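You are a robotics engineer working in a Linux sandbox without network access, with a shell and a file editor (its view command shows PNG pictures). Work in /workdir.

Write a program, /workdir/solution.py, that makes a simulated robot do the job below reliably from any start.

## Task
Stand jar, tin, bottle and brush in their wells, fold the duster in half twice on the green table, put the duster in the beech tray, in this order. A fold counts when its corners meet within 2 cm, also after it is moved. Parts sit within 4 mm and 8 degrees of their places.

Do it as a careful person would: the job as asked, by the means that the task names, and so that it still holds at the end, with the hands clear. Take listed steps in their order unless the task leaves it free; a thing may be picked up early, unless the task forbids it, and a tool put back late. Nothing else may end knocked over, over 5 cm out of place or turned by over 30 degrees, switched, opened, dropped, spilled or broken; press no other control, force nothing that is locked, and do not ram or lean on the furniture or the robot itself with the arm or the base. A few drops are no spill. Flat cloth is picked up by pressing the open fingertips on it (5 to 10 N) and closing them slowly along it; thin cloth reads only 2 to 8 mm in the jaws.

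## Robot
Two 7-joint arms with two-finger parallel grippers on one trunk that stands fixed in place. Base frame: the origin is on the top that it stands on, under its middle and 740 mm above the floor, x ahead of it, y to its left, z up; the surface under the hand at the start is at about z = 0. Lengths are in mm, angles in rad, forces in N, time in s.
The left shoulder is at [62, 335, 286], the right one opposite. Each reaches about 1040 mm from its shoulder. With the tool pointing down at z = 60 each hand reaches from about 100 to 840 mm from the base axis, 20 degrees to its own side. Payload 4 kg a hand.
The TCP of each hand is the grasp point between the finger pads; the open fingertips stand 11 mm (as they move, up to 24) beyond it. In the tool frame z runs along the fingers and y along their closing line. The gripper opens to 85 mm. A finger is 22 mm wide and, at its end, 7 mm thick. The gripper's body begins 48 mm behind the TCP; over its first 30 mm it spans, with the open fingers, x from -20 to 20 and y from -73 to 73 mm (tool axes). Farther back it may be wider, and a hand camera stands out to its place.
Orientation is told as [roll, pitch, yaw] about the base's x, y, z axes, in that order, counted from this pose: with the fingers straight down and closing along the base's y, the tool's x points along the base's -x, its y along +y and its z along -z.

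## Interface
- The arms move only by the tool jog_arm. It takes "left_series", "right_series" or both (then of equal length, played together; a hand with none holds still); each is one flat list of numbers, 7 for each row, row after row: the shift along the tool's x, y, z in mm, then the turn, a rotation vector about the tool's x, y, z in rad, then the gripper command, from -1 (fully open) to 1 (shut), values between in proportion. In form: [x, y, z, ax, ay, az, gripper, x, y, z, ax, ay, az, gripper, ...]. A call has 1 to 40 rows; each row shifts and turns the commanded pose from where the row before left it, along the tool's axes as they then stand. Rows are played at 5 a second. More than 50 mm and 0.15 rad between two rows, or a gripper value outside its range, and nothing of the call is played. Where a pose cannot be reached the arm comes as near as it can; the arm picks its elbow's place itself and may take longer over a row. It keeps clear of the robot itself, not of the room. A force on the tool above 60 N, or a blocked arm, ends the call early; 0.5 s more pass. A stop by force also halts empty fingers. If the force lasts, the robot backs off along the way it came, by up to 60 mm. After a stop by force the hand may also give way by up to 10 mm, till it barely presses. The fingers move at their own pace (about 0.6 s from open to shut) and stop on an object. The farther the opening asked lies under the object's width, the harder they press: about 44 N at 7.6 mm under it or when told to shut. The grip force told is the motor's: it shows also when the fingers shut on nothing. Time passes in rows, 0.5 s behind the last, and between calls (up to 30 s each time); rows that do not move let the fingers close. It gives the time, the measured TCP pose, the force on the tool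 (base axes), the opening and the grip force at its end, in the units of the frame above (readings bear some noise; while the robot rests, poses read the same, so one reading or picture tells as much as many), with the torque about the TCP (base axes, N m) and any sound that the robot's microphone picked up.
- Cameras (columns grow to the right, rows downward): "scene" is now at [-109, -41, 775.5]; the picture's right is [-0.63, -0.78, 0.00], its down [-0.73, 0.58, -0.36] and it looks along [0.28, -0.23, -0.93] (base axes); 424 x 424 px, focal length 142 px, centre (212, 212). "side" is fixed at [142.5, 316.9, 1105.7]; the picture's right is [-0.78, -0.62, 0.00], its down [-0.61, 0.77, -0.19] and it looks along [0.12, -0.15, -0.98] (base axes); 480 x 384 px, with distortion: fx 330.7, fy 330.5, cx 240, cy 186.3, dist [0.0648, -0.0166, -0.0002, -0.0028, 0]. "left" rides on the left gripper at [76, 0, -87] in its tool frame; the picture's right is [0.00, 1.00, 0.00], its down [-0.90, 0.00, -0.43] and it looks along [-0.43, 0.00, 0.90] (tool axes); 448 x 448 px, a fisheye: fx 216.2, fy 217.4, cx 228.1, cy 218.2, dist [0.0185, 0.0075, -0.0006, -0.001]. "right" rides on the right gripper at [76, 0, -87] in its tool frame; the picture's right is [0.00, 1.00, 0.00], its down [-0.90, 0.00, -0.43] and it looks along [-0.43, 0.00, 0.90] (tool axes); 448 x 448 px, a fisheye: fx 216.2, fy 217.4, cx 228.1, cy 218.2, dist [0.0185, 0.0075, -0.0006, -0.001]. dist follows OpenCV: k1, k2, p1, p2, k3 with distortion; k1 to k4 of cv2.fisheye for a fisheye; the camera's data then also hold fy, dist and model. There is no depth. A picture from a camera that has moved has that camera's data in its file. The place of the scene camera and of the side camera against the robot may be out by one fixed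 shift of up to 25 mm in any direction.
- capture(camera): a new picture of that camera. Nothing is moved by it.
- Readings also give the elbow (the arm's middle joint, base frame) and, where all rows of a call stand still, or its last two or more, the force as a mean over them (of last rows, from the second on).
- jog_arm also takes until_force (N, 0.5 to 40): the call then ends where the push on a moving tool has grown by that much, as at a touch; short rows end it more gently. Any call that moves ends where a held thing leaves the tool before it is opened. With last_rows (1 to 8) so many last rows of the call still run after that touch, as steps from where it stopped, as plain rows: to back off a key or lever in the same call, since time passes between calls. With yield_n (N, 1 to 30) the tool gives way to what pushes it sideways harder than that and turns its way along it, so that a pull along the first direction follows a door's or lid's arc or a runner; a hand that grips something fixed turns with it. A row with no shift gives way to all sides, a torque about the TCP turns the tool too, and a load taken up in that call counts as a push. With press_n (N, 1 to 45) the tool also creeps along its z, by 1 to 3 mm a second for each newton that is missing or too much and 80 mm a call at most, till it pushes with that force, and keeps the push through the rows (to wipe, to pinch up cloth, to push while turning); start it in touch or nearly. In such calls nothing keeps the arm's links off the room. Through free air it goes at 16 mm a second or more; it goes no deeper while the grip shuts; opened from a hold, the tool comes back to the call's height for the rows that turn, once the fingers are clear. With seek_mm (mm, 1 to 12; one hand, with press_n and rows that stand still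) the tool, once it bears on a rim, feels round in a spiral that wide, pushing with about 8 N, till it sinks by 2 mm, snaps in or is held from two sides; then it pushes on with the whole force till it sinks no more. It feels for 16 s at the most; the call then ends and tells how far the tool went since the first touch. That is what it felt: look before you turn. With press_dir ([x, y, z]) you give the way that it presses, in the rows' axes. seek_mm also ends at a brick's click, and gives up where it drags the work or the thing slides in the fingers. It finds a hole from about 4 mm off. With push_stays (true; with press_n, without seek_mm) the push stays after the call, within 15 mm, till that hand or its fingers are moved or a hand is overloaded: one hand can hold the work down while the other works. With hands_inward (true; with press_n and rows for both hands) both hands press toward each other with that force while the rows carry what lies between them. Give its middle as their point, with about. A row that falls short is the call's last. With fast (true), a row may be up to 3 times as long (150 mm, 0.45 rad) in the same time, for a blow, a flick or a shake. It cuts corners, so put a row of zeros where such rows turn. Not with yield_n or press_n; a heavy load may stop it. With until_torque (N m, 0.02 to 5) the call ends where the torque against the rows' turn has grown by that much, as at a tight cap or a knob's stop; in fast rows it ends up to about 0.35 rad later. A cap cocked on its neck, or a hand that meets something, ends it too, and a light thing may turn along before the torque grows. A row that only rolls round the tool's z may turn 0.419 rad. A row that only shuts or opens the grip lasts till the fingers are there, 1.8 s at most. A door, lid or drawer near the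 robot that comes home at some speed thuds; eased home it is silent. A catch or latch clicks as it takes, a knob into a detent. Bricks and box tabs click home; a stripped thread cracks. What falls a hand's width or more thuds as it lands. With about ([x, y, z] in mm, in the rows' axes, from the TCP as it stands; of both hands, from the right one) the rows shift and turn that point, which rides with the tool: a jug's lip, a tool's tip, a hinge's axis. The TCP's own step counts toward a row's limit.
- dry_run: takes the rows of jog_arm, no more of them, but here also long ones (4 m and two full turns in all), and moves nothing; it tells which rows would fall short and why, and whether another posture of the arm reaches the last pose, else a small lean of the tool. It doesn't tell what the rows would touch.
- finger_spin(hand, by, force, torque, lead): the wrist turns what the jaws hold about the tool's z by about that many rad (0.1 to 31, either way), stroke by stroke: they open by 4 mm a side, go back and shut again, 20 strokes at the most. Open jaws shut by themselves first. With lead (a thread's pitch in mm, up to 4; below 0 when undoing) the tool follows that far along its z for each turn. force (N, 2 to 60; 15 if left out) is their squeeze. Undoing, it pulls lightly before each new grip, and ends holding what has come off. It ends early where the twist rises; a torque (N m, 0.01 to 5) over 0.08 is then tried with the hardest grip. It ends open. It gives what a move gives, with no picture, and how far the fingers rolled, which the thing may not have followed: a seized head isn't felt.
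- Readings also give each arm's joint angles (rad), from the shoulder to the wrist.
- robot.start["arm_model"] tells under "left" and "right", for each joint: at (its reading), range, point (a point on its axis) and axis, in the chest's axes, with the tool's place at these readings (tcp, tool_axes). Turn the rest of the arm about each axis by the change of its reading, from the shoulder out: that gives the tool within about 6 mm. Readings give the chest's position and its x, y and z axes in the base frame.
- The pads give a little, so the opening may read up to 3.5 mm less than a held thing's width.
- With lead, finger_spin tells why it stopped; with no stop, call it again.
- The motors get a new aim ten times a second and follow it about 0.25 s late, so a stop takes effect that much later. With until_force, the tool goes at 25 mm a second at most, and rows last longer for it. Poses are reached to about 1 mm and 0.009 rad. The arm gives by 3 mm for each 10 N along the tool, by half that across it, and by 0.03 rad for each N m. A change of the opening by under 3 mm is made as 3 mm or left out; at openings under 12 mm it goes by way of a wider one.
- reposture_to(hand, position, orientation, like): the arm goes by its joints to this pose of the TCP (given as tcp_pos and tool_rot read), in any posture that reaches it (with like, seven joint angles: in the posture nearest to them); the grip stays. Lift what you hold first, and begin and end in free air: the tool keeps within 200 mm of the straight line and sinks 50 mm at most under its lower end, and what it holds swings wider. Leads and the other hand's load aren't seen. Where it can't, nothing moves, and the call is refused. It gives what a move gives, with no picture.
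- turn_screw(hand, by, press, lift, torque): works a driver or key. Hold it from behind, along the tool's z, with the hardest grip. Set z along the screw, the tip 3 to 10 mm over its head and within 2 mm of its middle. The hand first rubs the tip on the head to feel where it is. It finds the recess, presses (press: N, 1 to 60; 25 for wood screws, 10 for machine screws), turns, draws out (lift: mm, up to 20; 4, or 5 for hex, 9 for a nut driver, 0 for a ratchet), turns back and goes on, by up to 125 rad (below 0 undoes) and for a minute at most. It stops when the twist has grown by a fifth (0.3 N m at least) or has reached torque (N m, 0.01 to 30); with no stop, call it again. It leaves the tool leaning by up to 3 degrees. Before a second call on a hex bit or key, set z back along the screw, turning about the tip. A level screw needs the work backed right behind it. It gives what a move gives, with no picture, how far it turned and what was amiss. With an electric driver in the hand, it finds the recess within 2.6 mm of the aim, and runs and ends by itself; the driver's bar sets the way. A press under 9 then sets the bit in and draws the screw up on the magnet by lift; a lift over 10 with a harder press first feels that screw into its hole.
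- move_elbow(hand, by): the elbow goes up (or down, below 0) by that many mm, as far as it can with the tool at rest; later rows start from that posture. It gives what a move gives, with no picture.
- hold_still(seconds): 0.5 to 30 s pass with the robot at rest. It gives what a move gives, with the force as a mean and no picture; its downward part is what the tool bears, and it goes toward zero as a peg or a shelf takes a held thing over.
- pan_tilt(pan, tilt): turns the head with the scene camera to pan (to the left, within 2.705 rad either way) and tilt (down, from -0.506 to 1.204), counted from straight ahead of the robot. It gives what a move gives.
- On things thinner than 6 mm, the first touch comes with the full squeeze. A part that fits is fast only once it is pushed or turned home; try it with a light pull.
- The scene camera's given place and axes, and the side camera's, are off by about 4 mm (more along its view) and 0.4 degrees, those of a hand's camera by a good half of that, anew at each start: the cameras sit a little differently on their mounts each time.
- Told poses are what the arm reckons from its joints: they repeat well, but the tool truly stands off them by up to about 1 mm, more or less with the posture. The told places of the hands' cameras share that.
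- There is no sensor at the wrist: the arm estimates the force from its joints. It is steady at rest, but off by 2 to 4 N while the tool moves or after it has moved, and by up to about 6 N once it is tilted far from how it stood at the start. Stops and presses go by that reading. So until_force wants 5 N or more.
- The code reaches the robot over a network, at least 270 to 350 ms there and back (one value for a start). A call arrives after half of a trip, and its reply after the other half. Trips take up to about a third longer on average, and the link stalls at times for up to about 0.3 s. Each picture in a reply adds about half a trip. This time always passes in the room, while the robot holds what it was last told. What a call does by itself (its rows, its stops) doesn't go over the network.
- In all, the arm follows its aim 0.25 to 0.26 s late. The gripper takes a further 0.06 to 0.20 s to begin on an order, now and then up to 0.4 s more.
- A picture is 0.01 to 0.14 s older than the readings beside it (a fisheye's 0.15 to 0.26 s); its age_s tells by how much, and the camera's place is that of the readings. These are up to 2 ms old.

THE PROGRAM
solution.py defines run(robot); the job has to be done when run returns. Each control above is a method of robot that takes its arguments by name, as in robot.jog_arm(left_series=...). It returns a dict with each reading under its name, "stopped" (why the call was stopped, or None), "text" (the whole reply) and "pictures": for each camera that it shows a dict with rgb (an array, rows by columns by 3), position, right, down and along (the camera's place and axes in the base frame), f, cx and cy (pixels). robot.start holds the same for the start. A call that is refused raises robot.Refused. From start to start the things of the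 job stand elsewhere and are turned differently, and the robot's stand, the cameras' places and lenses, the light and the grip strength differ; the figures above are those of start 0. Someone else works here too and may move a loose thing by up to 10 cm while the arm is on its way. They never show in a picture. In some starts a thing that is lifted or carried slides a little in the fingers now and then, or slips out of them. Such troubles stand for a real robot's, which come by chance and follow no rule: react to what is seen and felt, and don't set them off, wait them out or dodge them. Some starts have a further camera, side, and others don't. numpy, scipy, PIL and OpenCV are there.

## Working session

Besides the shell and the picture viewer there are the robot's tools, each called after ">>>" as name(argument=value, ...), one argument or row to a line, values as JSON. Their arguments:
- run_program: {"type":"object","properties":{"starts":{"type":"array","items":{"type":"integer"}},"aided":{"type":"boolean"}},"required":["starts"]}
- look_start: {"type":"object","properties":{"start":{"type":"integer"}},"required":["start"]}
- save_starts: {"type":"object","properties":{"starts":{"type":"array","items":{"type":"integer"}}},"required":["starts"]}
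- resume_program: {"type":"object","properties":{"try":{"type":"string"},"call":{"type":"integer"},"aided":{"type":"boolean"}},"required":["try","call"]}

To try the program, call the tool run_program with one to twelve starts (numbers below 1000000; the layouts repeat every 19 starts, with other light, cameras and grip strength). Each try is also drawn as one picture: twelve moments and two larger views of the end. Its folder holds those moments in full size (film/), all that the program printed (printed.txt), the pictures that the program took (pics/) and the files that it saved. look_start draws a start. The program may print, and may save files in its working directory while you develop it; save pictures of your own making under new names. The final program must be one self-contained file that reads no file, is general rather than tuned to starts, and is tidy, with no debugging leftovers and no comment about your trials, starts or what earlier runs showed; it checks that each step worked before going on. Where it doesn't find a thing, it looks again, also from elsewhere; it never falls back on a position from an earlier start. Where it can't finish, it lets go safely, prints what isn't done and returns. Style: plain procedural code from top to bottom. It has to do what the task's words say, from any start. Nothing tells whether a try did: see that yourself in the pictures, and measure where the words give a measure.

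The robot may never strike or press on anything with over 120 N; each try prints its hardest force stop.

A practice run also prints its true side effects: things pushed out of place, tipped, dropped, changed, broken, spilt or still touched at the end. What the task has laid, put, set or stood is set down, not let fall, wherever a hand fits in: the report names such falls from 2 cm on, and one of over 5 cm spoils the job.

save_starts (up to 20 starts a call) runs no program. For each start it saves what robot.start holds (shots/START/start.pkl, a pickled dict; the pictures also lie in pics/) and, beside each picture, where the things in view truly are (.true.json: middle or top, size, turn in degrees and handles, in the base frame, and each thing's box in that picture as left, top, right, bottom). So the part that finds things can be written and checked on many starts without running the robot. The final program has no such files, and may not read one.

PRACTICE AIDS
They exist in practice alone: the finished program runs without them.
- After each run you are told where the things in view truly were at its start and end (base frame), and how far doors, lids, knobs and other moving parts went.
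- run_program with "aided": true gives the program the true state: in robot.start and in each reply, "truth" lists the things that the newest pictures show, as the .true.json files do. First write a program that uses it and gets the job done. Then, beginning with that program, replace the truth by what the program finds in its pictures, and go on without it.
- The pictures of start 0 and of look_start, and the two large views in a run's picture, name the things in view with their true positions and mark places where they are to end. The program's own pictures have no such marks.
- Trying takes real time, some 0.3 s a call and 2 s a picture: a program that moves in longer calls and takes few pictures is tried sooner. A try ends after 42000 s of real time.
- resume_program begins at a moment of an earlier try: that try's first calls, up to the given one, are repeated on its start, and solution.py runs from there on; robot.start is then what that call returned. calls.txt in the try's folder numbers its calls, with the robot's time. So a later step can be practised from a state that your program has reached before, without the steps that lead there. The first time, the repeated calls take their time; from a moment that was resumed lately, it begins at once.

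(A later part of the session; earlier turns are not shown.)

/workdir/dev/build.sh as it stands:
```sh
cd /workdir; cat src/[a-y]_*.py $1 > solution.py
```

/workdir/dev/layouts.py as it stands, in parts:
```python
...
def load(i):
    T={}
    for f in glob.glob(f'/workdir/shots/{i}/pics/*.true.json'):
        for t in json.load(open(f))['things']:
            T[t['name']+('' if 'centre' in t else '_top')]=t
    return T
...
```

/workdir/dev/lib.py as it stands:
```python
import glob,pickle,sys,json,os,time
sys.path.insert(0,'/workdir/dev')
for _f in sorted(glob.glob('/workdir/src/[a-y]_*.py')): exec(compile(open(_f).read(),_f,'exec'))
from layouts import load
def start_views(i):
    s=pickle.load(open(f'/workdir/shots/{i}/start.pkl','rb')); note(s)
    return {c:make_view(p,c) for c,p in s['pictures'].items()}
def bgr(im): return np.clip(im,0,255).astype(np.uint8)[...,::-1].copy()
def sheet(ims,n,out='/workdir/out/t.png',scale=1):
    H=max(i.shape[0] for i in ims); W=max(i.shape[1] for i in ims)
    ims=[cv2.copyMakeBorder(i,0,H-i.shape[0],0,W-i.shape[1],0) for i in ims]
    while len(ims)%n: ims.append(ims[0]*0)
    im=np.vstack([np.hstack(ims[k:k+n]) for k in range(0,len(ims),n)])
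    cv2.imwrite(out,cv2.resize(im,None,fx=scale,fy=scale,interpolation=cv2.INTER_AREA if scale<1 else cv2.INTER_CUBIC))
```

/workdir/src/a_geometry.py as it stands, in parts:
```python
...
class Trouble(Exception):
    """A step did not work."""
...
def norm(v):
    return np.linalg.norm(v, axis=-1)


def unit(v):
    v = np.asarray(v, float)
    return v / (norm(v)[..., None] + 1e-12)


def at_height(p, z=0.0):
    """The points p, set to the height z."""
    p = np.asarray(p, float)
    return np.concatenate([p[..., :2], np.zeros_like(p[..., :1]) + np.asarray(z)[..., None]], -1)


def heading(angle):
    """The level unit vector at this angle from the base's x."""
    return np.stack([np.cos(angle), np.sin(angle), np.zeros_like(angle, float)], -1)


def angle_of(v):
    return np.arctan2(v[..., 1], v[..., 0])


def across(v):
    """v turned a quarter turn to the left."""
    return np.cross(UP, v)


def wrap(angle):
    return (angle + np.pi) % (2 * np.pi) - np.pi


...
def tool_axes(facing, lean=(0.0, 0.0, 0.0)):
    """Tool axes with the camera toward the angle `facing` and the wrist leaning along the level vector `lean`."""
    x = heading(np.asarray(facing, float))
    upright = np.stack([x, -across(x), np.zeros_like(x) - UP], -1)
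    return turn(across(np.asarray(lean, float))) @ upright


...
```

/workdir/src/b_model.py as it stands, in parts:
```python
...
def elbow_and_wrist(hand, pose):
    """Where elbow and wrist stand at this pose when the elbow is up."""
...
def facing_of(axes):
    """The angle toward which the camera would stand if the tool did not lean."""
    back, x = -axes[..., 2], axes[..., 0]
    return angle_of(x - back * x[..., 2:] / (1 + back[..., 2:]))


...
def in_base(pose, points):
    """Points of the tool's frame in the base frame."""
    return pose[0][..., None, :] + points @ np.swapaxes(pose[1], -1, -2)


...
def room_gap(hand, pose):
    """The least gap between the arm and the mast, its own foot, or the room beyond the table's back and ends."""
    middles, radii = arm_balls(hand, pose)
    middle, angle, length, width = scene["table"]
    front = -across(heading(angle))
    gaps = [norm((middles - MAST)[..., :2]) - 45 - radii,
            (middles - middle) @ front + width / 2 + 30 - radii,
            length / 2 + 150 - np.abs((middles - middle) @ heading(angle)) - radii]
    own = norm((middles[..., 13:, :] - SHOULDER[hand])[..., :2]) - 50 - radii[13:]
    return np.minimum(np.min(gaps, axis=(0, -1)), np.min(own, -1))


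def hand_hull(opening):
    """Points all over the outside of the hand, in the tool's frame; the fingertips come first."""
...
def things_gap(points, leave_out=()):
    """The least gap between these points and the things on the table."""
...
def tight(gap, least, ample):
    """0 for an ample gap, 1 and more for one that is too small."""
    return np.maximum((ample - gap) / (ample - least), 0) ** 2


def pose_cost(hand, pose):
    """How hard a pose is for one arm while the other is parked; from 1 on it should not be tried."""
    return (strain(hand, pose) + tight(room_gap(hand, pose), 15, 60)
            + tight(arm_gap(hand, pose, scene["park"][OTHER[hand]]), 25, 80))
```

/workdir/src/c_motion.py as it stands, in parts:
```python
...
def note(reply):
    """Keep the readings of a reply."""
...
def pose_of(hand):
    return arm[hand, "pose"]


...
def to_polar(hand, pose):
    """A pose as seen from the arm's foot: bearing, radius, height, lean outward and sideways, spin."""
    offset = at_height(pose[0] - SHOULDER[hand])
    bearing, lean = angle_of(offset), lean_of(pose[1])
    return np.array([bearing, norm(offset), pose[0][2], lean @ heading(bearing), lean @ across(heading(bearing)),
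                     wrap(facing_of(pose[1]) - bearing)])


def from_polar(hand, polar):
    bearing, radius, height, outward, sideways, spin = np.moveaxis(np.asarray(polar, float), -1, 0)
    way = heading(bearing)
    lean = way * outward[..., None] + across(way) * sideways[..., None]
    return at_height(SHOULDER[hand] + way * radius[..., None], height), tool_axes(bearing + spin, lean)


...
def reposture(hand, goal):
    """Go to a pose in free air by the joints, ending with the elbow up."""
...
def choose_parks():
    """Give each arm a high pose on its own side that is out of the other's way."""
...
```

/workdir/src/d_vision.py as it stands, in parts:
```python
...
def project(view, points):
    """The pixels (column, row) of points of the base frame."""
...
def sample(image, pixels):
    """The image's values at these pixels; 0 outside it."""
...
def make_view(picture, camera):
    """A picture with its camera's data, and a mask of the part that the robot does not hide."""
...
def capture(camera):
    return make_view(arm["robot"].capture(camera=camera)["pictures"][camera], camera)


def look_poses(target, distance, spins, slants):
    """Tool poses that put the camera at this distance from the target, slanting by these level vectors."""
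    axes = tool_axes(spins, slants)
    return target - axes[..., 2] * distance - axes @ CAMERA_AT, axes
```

View /workdir/out/t.png

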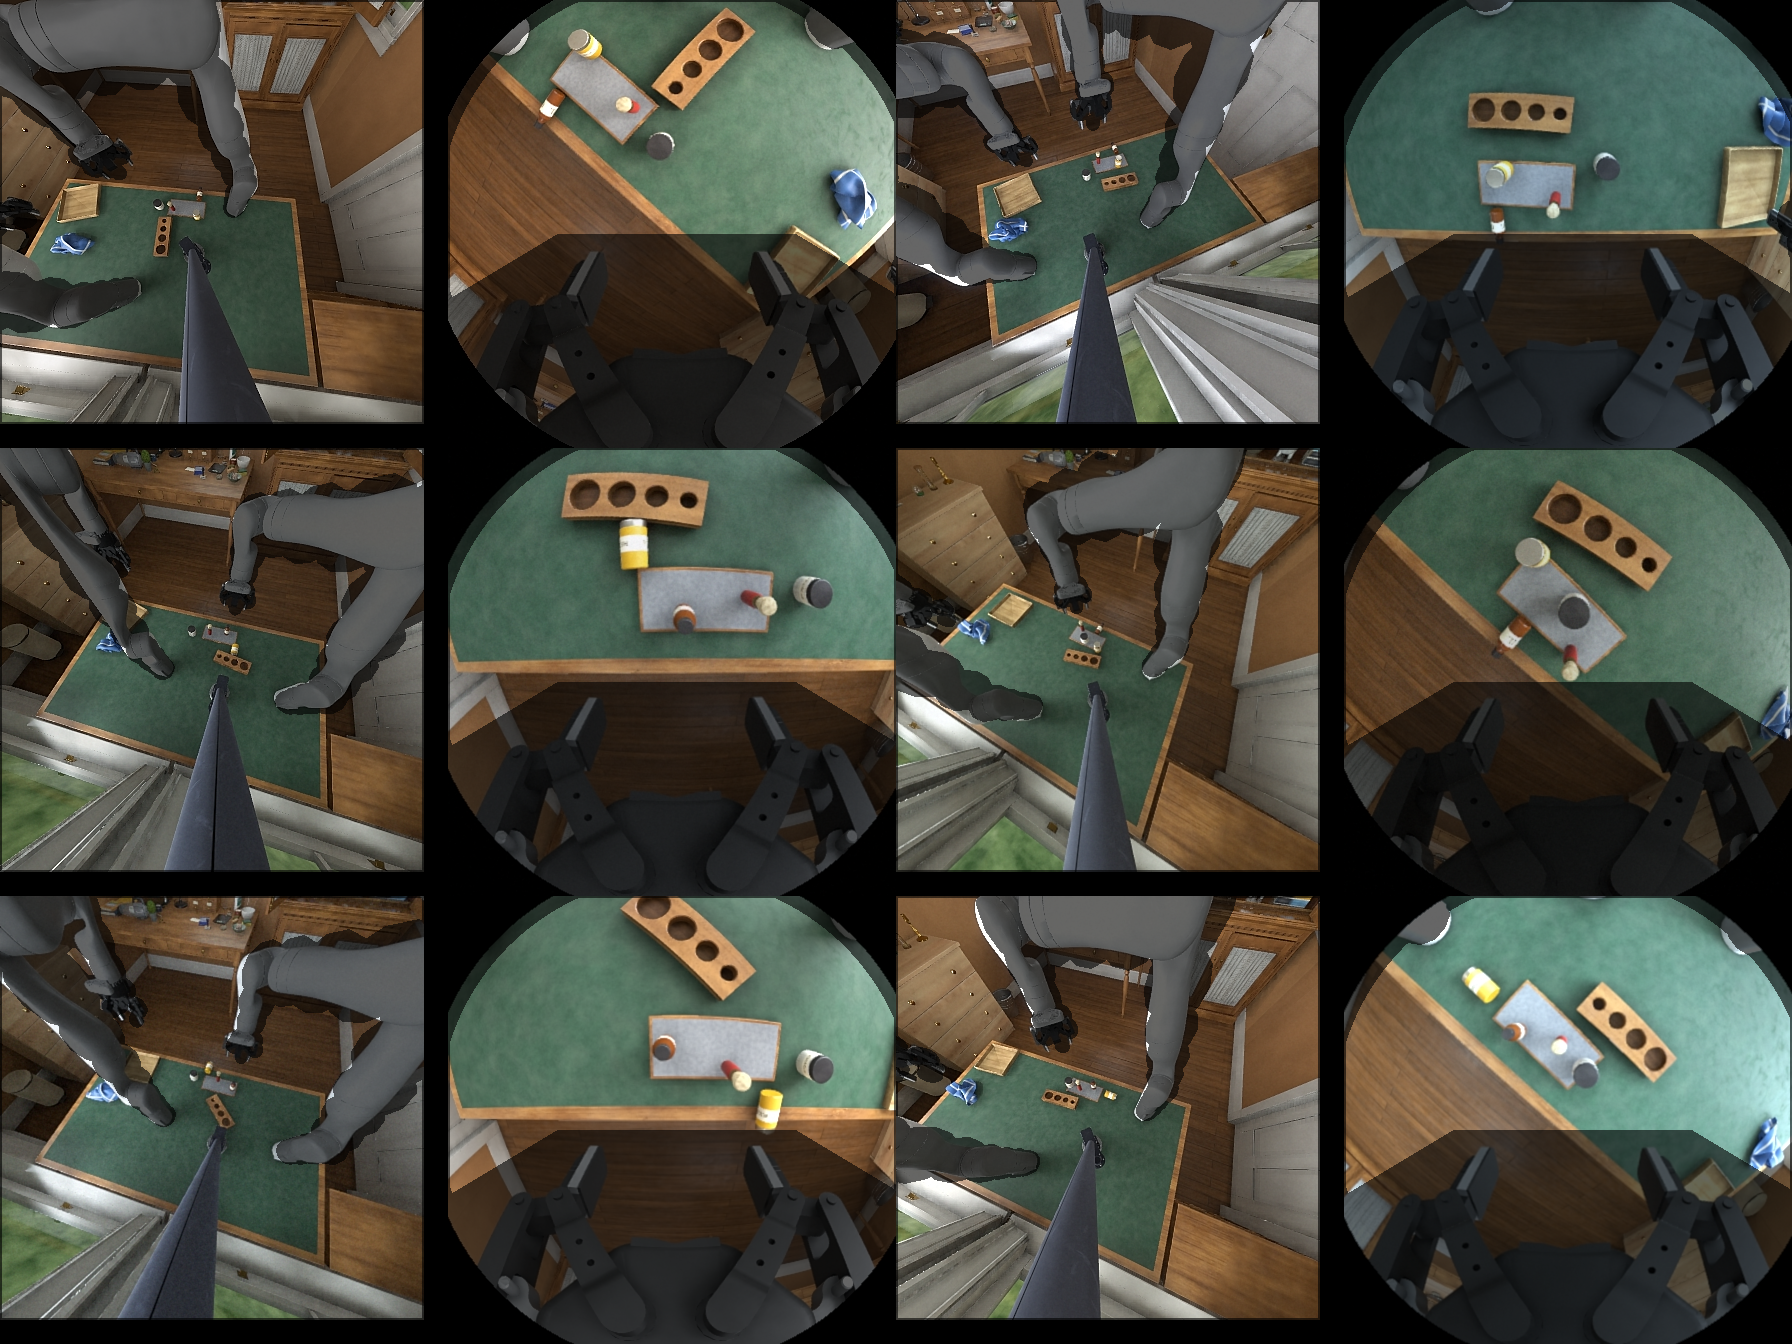

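```bash
cd /workdir && cat > src/e_survey.py <<'EOF'


# ---------------------------------------------------------------- the table and what stands on it

TABLE_SIZE, TABLE_BORDER = (1400.0, 800.0), 25.0


def above(value, limit, softness):
    """A soft step from 0 to 1 where the value passes the limit."""
    return 0.5 + 0.5 * np.tanh((value - limit) / softness)


def tints(rgb):
    """How much redder and how much bluer than green a colour is, and its brightness, as logarithms."""
    red, green, blue = np.moveaxis(np.log(rgb + 6), -1, 0)
    return red - green, blue - green, green


def is_felt(rgb):
    red, blue, _ = tints(rgb)
    return above(-red, 0.14, 0.07) * above(-blue, -0.1, 0.07) * above(blue - red, -0.1, 0.1)


def is_wood(rgb):
    red, blue, _ = tints(rgb)
    return above(red, 0.04, 0.07) * above(red - blue, 0.25, 0.1)


def grid(middle, half, step, z=0.0):
    """Points of a level square; the first index runs along x, the second along y."""
    steps = np.arange(-half, half + step / 2, step)
    return at_height(np.stack(np.meshgrid(middle[0] + steps, middle[1] + steps, indexing="ij"), -1), z)


def seen_from_above(views, points, feature):
    """A feature of the colours at these points, as a mean over the views that see them; 0 where none does."""
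    total, weights = 0.0, 0.0
    for view in views:
        pixels, way = project(view, points), points - view["position"]
        weight = sample(view["free"], pixels) * (view["f"] * unit(way)[..., 2] / norm(way)) ** 4
        values = sample(feature(view["rgb"]).astype(np.float32), pixels).reshape(points.shape[:-1] + (-1,))
        total, weights = total + values * weight[..., None], weights + weight[..., None]
    return total / (weights + 1e-6)


def best_match(maps, points, pattern, reach, angles, allowed=None):
    """Slide and turn a pattern over maps of features. Gives the best score, place and angle."""
    step = points[1, 0, 0] - points[0, 0, 0]
    offsets = grid((0, 0), step * math.ceil(reach / step), step)
    best = (-np.inf, None, None)
    for angle in angles:
        kernels = pattern(offsets @ heading(angle), offsets @ across(heading(angle)))
        score = sum(cv2.filter2D(maps[..., k].astype(np.float32), -1, kernel.astype(np.float32),
                                 borderType=cv2.BORDER_CONSTANT) for k, kernel in enumerate(kernels))
        if allowed is not None:
            score = np.where(allowed, score, -np.inf)
        index = np.unravel_index(np.argmax(score), score.shape)
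        if score[index] > best[0]:
            best = float(score[index]), points[index], float(angle)
    return best


def inside(along, beside, length, width, step=4.0):
    """1 inside a rectangle and 0 outside it, with a soft edge."""
    return (np.clip((length / 2 - np.abs(along)) / step + 0.5, 0, 1)
            * np.clip((width / 2 - np.abs(beside)) / step + 0.5, 0, 1))


def mean_over(area):
    return area / area.sum()


def find_table(views):
    """Fit the table's felt into the views."""
    length, width = np.array(TABLE_SIZE) - 2 * TABLE_BORDER
    points = grid((0, 0), 1300, 10)
    maps = seen_from_above(views, points, lambda rgb: is_felt(rgb) - is_wood(rgb))
    score, middle, angle = best_match(maps, points, lambda a, b: [mean_over(inside(a, b, length, width, 10))],
                                      790, np.radians(np.arange(0, 180, 1.5)))
    if score < 0.3:
        raise Trouble("the green table is not in view")
    scene["table"] = middle, angle, *TABLE_SIZE
EOF
cat > /tmp/t.py <<'EOF'
exec(open('/workdir/dev/lib.py').read())
ims=[]
for i in range(19):
    V=start_views(i); V.pop('side',None); t=time.time()
    find_table(list(V.values())); T=load(i)['green table_top']; choose_parks()
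    print(i,(scene['table'][0]-T['top']).round(),round(np.degrees(scene['table'][1])-T['yaw'],1),round(time.time()-t,1),[to_polar(h,scene['park'][h])[0].round(1) for h in HANDS])
EOF
python3 /tmp/t.py
```

```text
0 [-8. -8.  0.] 0.0 0.7 [np.float64(1.1), np.float64(-1.6)]
1 [5. 0. 0.] 0.0 0.7 [np.float64(0.5), np.float64(-1.6)]
2 [-5.  0.  0.] 0.0 0.7 [np.float64(1.6), np.float64(-0.8)]
3 [5. 0. 0.] 0.0 0.7 [np.float64(1.6), np.float64(-0.4)]
4 [ 5. 10.  0.] 0.0 0.7 [np.float64(1.6), np.float64(-0.5)]
5 [-5.  0.  0.] 0.0 0.7 [np.float64(1.6), np.float64(-0.4)]
6 [  5. -10.   0.] 0.0 0.7 [np.float64(1.6), np.float64(-1.6)]
7 [5. 0. 0.] 0.0 0.7 [np.float64(1.6), np.float64(-0.8)]
8 [ -5. -10.   0.] 0.0 0.7 [np.float64(1.6), np.float64(-0.4)]
9 [-10.   1.   0.] 0.0 0.7 [np.float64(0.9), np.float64(-1.3)]
10 [5. 0. 0.] 0.0 0.7 [np.float64(1.6), np.float64(-0.4)]
11 [-15.   0.   0.] 0.0 0.7 [np.float64(1.6), np.float64(-0.3)]
12 [ 5. 10.  0.] 0.0 0.7 [np.float64(1.6), np.float64(-0.4)]
13 [ 5. 10.  0.] 0.0 0.7 [np.float64(1.6), np.float64(-0.5)]
14 [-5. 10.  0.] 0.0 0.8 [np.float64(1.6), np.float64(-0.4)]
15 [-8. 12.  0.] 0.0 0.7 [np.float64(1.1), np.float64(-1.6)]
16 [6. 7. 0.] 0.0 0.7 [np.float64(0.9), np.float64(-1.5)]
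17 [-5.  0.  0.] 0.0 0.7 [np.float64(1.6), np.float64(-0.3)]
18 [-5. 10.  0.] 0.0 0.7 [np.float64(1.6), np.float64(-0.5)]
```

```bash
cd /workdir && sed -i 's|length / 2 + 150 - np.abs|length / 2 + 280 - np.abs|' src/b_model.py && python3 - <<'EOF'
s=open('/workdir/src/d_vision.py').read()
i=s.index('def look_poses')
s=s[:i]+'''def look_at(target, distance, hands=HANDS, slant=(0.0, 0.0, 0.0), facing=None):
    """Bring a hand's camera this far from the target, as nearly as it can from the level direction `slant`."""
    best = None
    for hand in hands:
        outward = unit(at_height(target - SHOULDER[hand]))
        facings, leans = (a.ravel() for a in np.meshgrid(np.arange(24) * np.pi / 12, np.arange(-0.9, 0.71, 0.1)))
        axes = tool_axes(facings, slant + leans[:, None] * outward)
        poses = target - axes[..., 2] * distance - axes @ CAMERA_AT, axes
        spins = wrap(facings - angle_of(outward))
        costs = (3 * pose_cost(hand, poses) + np.abs(leans) + tight(things_gap(in_base(poses, hand_hull(85))), 15, 30)
                 + 0.03 * np.abs(spins - to_polar(hand, pose_of(hand))[5]) + norm(poses[0] - pose_of(hand)[0]) / 5000)
        if facing is not None:
            costs += 0.3 * np.abs(wrap(facings - facing))
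        index = np.argmin(costs)
        if best is None or costs[index] < best[0]:
            best = costs[index], hand, (poses[0][index], axes[index])
    cost, hand, pose = best
    if cost > 4:
        raise Trouble("no camera can be brought there")
    go(hand, pose, opening=85.0)
    return capture(hand)
'''
open('/workdir/src/d_vision.py','w').write(s)
EOF
cat >> src/e_survey.py <<'EOF'


def sweep_table():
    """Pictures of all of the table that the hands can reach."""
    views = []
    for hand in HANDS:
        outermost = to_polar(hand, scene["park"][hand])[0]
        for bearing in np.linspace(-SIDE[hand] * 0.9, min(1.3, abs(outermost)) * SIDE[hand], 3):
            go(hand, from_polar(hand, [bearing, 370, 400, -0.15, 0, 0]), opening=85.0)
            views.append(capture(hand))
    return views


def begin(robot):
    """Take in the state at the start and bring both arms to their parks."""
    arm.clear()
    scene.clear()
    arm["robot"], scene["solids"] = robot, {}
    note(robot.start)
    for hand in HANDS:
        arm[hand, "opening"] = 85.0
    find_table([make_view(picture, camera) for camera, picture in robot.start["pictures"].items() if camera != "side"])
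    choose_parks()
    for hand in sorted(HANDS, key=lambda h: -SIDE[h] * pose_of(h)[0][1]):
        reposture(hand, scene["park"][hand])
EOF
cat > dev/harness.py <<'EOF'


# ================= development harness
import time, pickle, traceback
class Spy:
    def __init__(s,robot):
        s.r=robot; s.start=robot.start; s.Refused=robot.Refused; s.n=0; s.truth=robot.start.get('truth'); s.k=0; s.t0=time.time()
    def __getattr__(s,name):
        f=getattr(s.r,name)
        def g(**k):
            r=f(**k); s.n+=1
            if r.get('truth'): s.truth=r['truth']
            odd=[l for l in r['text'].split('\n') if not l.startswith(('left_','right_','chest','head','time','left joints','right joints','truth'))and l.strip()]
            if name=='capture':
                s.k+=1; print(f'   [{s.n}] picture v{s.k:03d} {k["camera"]}')
                pickle.dump(dict(picture=r['pictures'][k['camera']],camera=k['camera'],truth=r.get('truth'),readings={a:b for a,b in arm['readings'].items() if a not in('pictures','truth')},
                                 scene={a:b for a,b in scene.items() if a!='views'}),open(f'v{s.k:03d}.pkl','wb'))
            elif odd and name!='dry_run': print(f'   [{s.n}] {name} t={r.get("time_s")}',[o[:200] for o in odd])
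            return r
        return g
def truth(name):
    T=arm['robot'].truth; T=T['things'] if isinstance(T,dict) else T
    for t in T:
        if name in t['name'] and 'centre' in t: return t
def show(h):
    r=arm['readings']; print('   ',h,r[h+'_tcp_pos'],r[h+'_tool_rot'],'F',r[h+'_contact_force'],'open',r[h+'_opening'],'ff',r[h+'_finger_force'],r[h+'_joint angles'],'elbow off',round(float(norm(elbow_and_wrist(h,pose_of(h))[0]-r[h+'_elbow']))))
def clock(tag=''): print(f'   == {tag} call {arm["robot"].n} sim {arm["readings"]["time_s"]} wall {time.time()-arm["robot"].t0:.0f}')
EOF
cat > dev/x1.py <<'EOF'
def run(robot):
    begin(Spy(robot)); clock('begin')
    sweep_table(); clock('sweep')
    T={n:truth(n) for n in('holder','jar','tin','bottle','brush')}
    allv=arm['robot'].r.hold_still(seconds=0.5)
    for n in list(T):
        if T[n] is None: T.pop(n); print('missing',n)
    for h in HANDS:
        v=look_at(at_height(np.array(T['holder']['centre']),28),240,hands=[h]); show(h)
    f=facing_of(pose_of('right')[1])
    look_at(at_height(np.array(T['holder']['centre']),28),240,hands=['right'],facing=f+2.5); show('right')
    for n in('jar','tin','bottle','brush'):
        if n in T: v=look_at(np.array(T[n]['centre']),250,slant=heading(np.random.rand()*6.28)*(.35 if n in('tin','brush') else 0)); show(v['camera'])
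    clock('end')
EOF
sh dev/build.sh "dev/harness.py dev/x1.py"
```

```text
(no output)
```

>>> run_program(
  starts=[0,3,4],
  aided=true,
)

```text
start 0: the program ran to its end; ended at 88 s after 32 calls; force stops 0; side effects: none; picture: runs/023_start0/film.png
truly, at the start (base frame, mm): oak holder middle [177.0, 73.0, 14.0], turned -39.0 degrees; beeswax jar middle [340.0, -3.0, 27.0], turned 108.0 degrees; polish tin middle [149.0, -131.0, 43.0], turned -45.0 degrees; oil bottle middle [254.0, -228.0, 15.0], turned -135.0 degrees; stubby brush middle [270.0, -52.0, 53.0], turned 97.0 degrees; duster middle [434.0, 460.0, 25.0], its own corners [[389.0, 485.0, 1.0], [495.0, 543.0, 7.0], [527.0, 482.0, 1.0], [379.0, 440.0, 1.0]], 17% lying open; green table top [88.0, 138.0, 0.0], turned 45.0 degrees; beech tray top [647.0, 341.0, 4.0], turned 63.0 degrees; beech tray middle [647.0, 341.0, 13.0], turned 63.0 degrees; polish board middle [230.0, -117.0, 4.0], turned 45.0 degrees
truly, at the end (base frame, mm): oak holder middle [177.0, 73.0, 14.0], turned -39.0 degrees; beeswax jar middle [340.0, -3.0, 27.0], turned 108.0 degrees; polish tin middle [149.0, -131.0, 43.0], turned -45.0 degrees; oil bottle middle [254.0, -228.0, 15.0], turned -135.0 degrees; stubby brush middle [270.0, -52.0, 53.0], turned 97.0 degrees; duster middle [434.0, 460.0, 25.0], its own corners [[389.0, 485.0, 1.0], [495.0, 543.0, 7.0], [527.0, 482.0, 1.0], [379.0, 440.0, 1.0]], 17% lying open; green table top [88.0, 138.0, 0.0], turned 45.0 degrees; beech tray top [647.0, 341.0, 4.0], turned 63.0 degrees; polish board middle [230.0, -117.0, 4.0], turned 45.0 degrees
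   == begin call 2 sim 16.5 wall 13
   [4] picture v001 left
   [6] picture v002 left
   [8] picture v003 left
   [11] picture v004 right
   [13] picture v005 right
   [15] picture v006 right
   == sweep call 15 sim 45.4 wall 36
   [18] picture v007 left
    left [215.0, 138.4, 181.8] [0.004, -0.002, 1.047] F [-0.4, -1.2, -0.4] open 85.2 ff 0.1 [0.291, 0.073, -0.623, 2.265, 0.059, 0.822, 1.141] elbow off 21
   [21] picture v008 right
    right [158.1, -0.1, 182.2] [0.004, -0.004, -1.834] F [-0.2, -1.4, 0.9] open 85.2 ff 0.1 [0.686, 0.346, -0.759, 1.998, 0.304, 0.915, -0.297] elbow off 84
   [23] picture v009 right
    right [250.7, 92.8, 180.4] [0.011, 0.0, 0.267] F [0.0, -2.3, 1.3] open 85.2 ff 0.0 [0.476, 0.805, -1.192, 1.627, 0.78, 1.25, 1.59] elbow off 209
   [25] picture v010 right
    right [411.8, -22.5, 191.3] [-0.003, -0.005, -0.267] F [-0.5, -0.4, 1.5] open 85.2 ff 0.0 [0.089, 0.759, -1.119, 1.588, 0.714, 1.257, 1.541] elbow off 189
   [27] picture v011 right
    right [167.5, -101.7, 220.0] [-0.102, -0.271, 0.538] F [0.2, -0.6, 0.1] open 85.2 ff 0.1 [-0.141, 0.316, -1.861, 2.276, 0.688, 1.07, 1.559] elbow off 127
   [29] picture v012 right
    right [307.5, -281.9, 176.7] [-0.002, 0.007, -0.786] F [-1.2, 1.1, -0.5] open 85.2 ff 0.1 [-0.967, 0.59, -1.623, 2.248, 0.688, 1.051, 1.299] elbow off 230
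   [31] picture v013 right
    right [349.7, 2.5, 203.3] [-0.356, 0.023, 0.002] F [-1.2, 0.1, 1.5] open 85.2 ff 0.1 [0.429, 0.925, -1.176, 1.36, 0.819, 1.751, 1.557] elbow off 203
   == end call 31 sim 86.8 wall 69

start 3: the program ran to its end; ended at 91 s after 33 calls; force stops 0; side effects: none; picture: runs/023_start3/film.png
truly, at the start (base frame, mm): oak holder middle [223.0, 172.0, 14.0], turned 42.0 degrees; beeswax jar middle [377.0, 208.0, 35.0], turned 90.0 degrees; polish tin middle [500.0, 174.0, 19.0], turned 90.0 degrees; oil bottle middle [436.0, 102.0, 50.0], turned -179.0 degrees; stubby brush middle [427.0, 220.0, 53.0], turned -1.0 degrees; duster middle [172.0, 727.0, 26.0], its own corners [[128.0, 743.0, 1.0], [206.0, 823.0, 6.0], [237.0, 785.0, 1.0], [128.0, 663.0, 1.0]], 18% lying open; green table top [115.0, 210.0, 0.0], turned 90.0 degrees; beech tray top [375.0, 719.0, 4.0], turned 107.0 degrees; polish board middle [395.0, 130.0, 4.0], turned 90.0 degrees; beech tray middle [375.0, 719.0, 13.0], turned 107.0 degrees
truly, at the end (base frame, mm): oak holder middle [223.0, 172.0, 14.0], turned 42.0 degrees; beeswax jar middle [377.0, 208.0, 35.0], turned 90.0 degrees; polish tin middle [500.0, 174.0, 19.0], turned 90.0 degrees; oil bottle middle [436.0, 102.0, 50.0], turned -179.0 degrees; stubby brush middle [427.0, 220.0, 53.0], turned -1.0 degrees; duster middle [172.0, 727.0, 26.0], its own corners [[128.0, 743.0, 1.0], [206.0, 823.0, 6.0], [237.0, 785.0, 1.0], [128.0, 663.0, 1.0]], 18% lying open; green table top [115.0, 210.0, 0.0], turned 90.0 degrees; beech tray top [375.0, 719.0, 4.0], turned 107.0 degrees; polish board middle [395.0, 130.0, 4.0], turned 90.0 degrees
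   == begin call 2 sim 16.6 wall 12
   [4] picture v001 left
   [6] picture v002 left
   [8] picture v003 left
   [11] picture v004 right
   [13] picture v005 right
   [15] picture v006 right
   == sweep call 15 sim 41.9 wall 34
   [18] picture v007 left
    left [277.0, 226.2, 179.9] [0.0, 0.0, 0.789] F [0.8, -0.3, 1.6] open 85.1 ff 0.2 [-0.225, 0.063, -0.689, 2.285, 0.054, 0.81, 1.852] elbow off 19
   [21] picture v008 right
    right [204.4, 97.7, 180.3] [0.004, 0.0, -1.835] F [-0.3, 1.4, 1.1] open 85.1 ff 0.1 [0.873, 0.532, -0.56, 1.672, 0.325, 1.031, -0.232] elbow off 84
   [23] picture v009 right
    right [297.4, 191.8, 180.0] [-0.003, 0.007, 0.263] F [-0.3, 1.7, -0.5] open 85.1 ff 0.0 [0.709, 0.944, -1.018, 1.173, 0.768, 1.408, 1.778] elbow off 164
   [25] picture v010 right
    right [442.3, 169.3, 198.7] [0.005, 0.0, -0.527] F [-0.3, 0.6, -1.1] open 85.1 ff 0.0 [0.637, 0.979, -0.831, 0.864, 0.661, 1.503, 1.381] elbow off 110
   [28] picture v011 left
    left [451.2, 243.9, 178.6] [0.342, -0.079, 2.864] F [1.5, -0.3, 1.0] open 85.1 ff 0.0 [-0.251, 0.503, -0.335, 1.742, -0.18, 1.079, 0.305] elbow off 52
   [30] picture v012 left
    left [382.8, 155.5, 211.8] [0.0, 0.007, 2.356] F [0.3, 2.0, -0.1] open 85.1 ff 0.1 [0.145, 0.278, -0.431, 1.895, 0.136, 0.99, 0.148] elbow off 45
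   [32] picture v013 left
    left [409.0, 221.4, 232.2] [-0.047, -0.346, 2.629] F [-2.0, 0.4, 2.6] open 85.1 ff 0.0 [0.175, 0.478, -0.302, 1.571, 0.201, 1.461, -0.005] elbow off 44
   == end call 32 sim 90.2 wall 72

start 4: the program ran to its end; ended at 84 s after 32 calls; force stops 0; side effects: none; picture: runs/023_start4/film.png
truly, at the start (base frame, mm): oak holder middle [187.0, -29.0, 14.0], turned 81.0 degrees; beeswax jar middle [317.0, 249.0, 27.0], turned 160.0 degrees; polish tin middle [261.0, -27.0, 19.0], turned -89.0 degrees; oil bottle middle [365.0, 43.0, 50.0], turned -15.0 degrees; stubby brush middle [337.0, 142.0, 53.0], turned -23.0 degrees; duster middle [113.0, 668.0, 25.0], its own corners [[68.0, 668.0, 2.0], [96.0, 756.0, 5.0], [167.0, 745.0, 1.0], [87.0, 558.0, 11.0]], 19% lying open; green table top [65.0, 160.0, 0.0], turned 90.0 degrees; beech tray top [326.0, 701.0, 4.0], turned 74.0 degrees; polish board middle [345.0, 80.0, 4.0], turned 90.0 degrees; beech tray middle [326.0, 701.0, 13.0], turned 74.0 degrees
truly, at the end (base frame, mm): oak holder middle [187.0, -29.0, 14.0], turned 81.0 degrees; beeswax jar middle [317.0, 249.0, 27.0], turned 160.0 degrees; polish tin middle [261.0, -27.0, 19.0], turned -89.0 degrees; oil bottle middle [365.0, 43.0, 50.0], turned -15.0 degrees; stubby brush middle [337.0, 142.0, 53.0], turned -23.0 degrees; duster middle [113.0, 668.0, 25.0], its own corners [[68.0, 668.0, 2.0], [96.0, 756.0, 5.0], [167.0, 745.0, 1.0], [87.0, 558.0, 11.0]], 19% lying open; green table top [65.0, 160.0, 0.0], turned 90.0 degrees; beech tray top [326.0, 701.0, 4.0], turned 74.0 degrees; polish board middle [345.0, 80.0, 4.0], turned 90.0 degrees; beech tray middle [326.0, 701.0, 13.0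], turned 74.0 degrees
   == begin call 2 sim 16.3 wall 12
   [4] picture v001 left
   [6] picture v002 left
   [8] picture v003 left
   [11] picture v004 right
   [13] picture v005 right
   [15] picture v006 right
   == sweep call 15 sim 44.5 wall 36
   [18] picture v007 left
    left [166.2, 44.6, 179.3] [-0.004, -0.002, 1.829] F [-1.2, -0.5, 0.0] open 85.2 ff 0.1 [0.463, 0.29, -0.911, 2.114, 0.305, 0.871, -0.241] elbow off 86
   [21] picture v008 right
    right [169.1, -100.9, 181.2] [0.004, 0.002, -1.834] F [1.3, 3.1, 0.8] open 85.2 ff 0.0 [0.293, 0.122, -0.897, 2.246, 0.136, 0.82, 0.03] elbow off 40
   [23] picture v009 right
    right [262.3, -29.5, 181.3] [0.005, 0.004, -0.002] F [-0.1, 1.3, 0.1] open 85.2 ff 0.0 [0.14, 0.592, -1.223, 1.944, 0.637, 1.065, 1.499] elbow off 186
   [25] picture v010 right
    right [383.0, 210.7, 189.3] [-0.003, -0.009, -0.52] F [0.0, 1.3, -0.2] open 85.2 ff 0.1 [0.754, 1.0, -0.848, 0.864, 0.691, 1.504, 1.26] elbow off 113
   [27] picture v011 right
    right [370.2, -89.2, 144.5] [-0.001, 0.356, -0.522] F [0.7, 2.7, 1.3] open 85.2 ff 0.1 [-0.234, 0.864, -1.152, 1.756, 0.48, 1.11, 1.587] elbow off 222
   [29] picture v012 right
    right [438.4, 23.3, 213.8] [-0.002, -0.003, -0.264] F [0.9, 2.3, 0.0] open 85.2 ff 0.0 [0.223, 0.796, -1.045, 1.363, 0.688, 1.365, 1.606] elbow off 169
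   [31] picture v013 right
    right [443.4, 85.7, 187.9] [-0.243, 0.257, -0.819] F [1.8, 2.4, 0.1] open 85.2 ff 0.0 [0.407, 1.056, -0.916, 0.852, 0.454, 1.66, 1.304] elbow off 123
   == end call 31 sim 82.9 wall 67
```

```bash
cd /workdir; ls runs | tail -n 3
```

```text
023_start0
023_start3
023_start4
```

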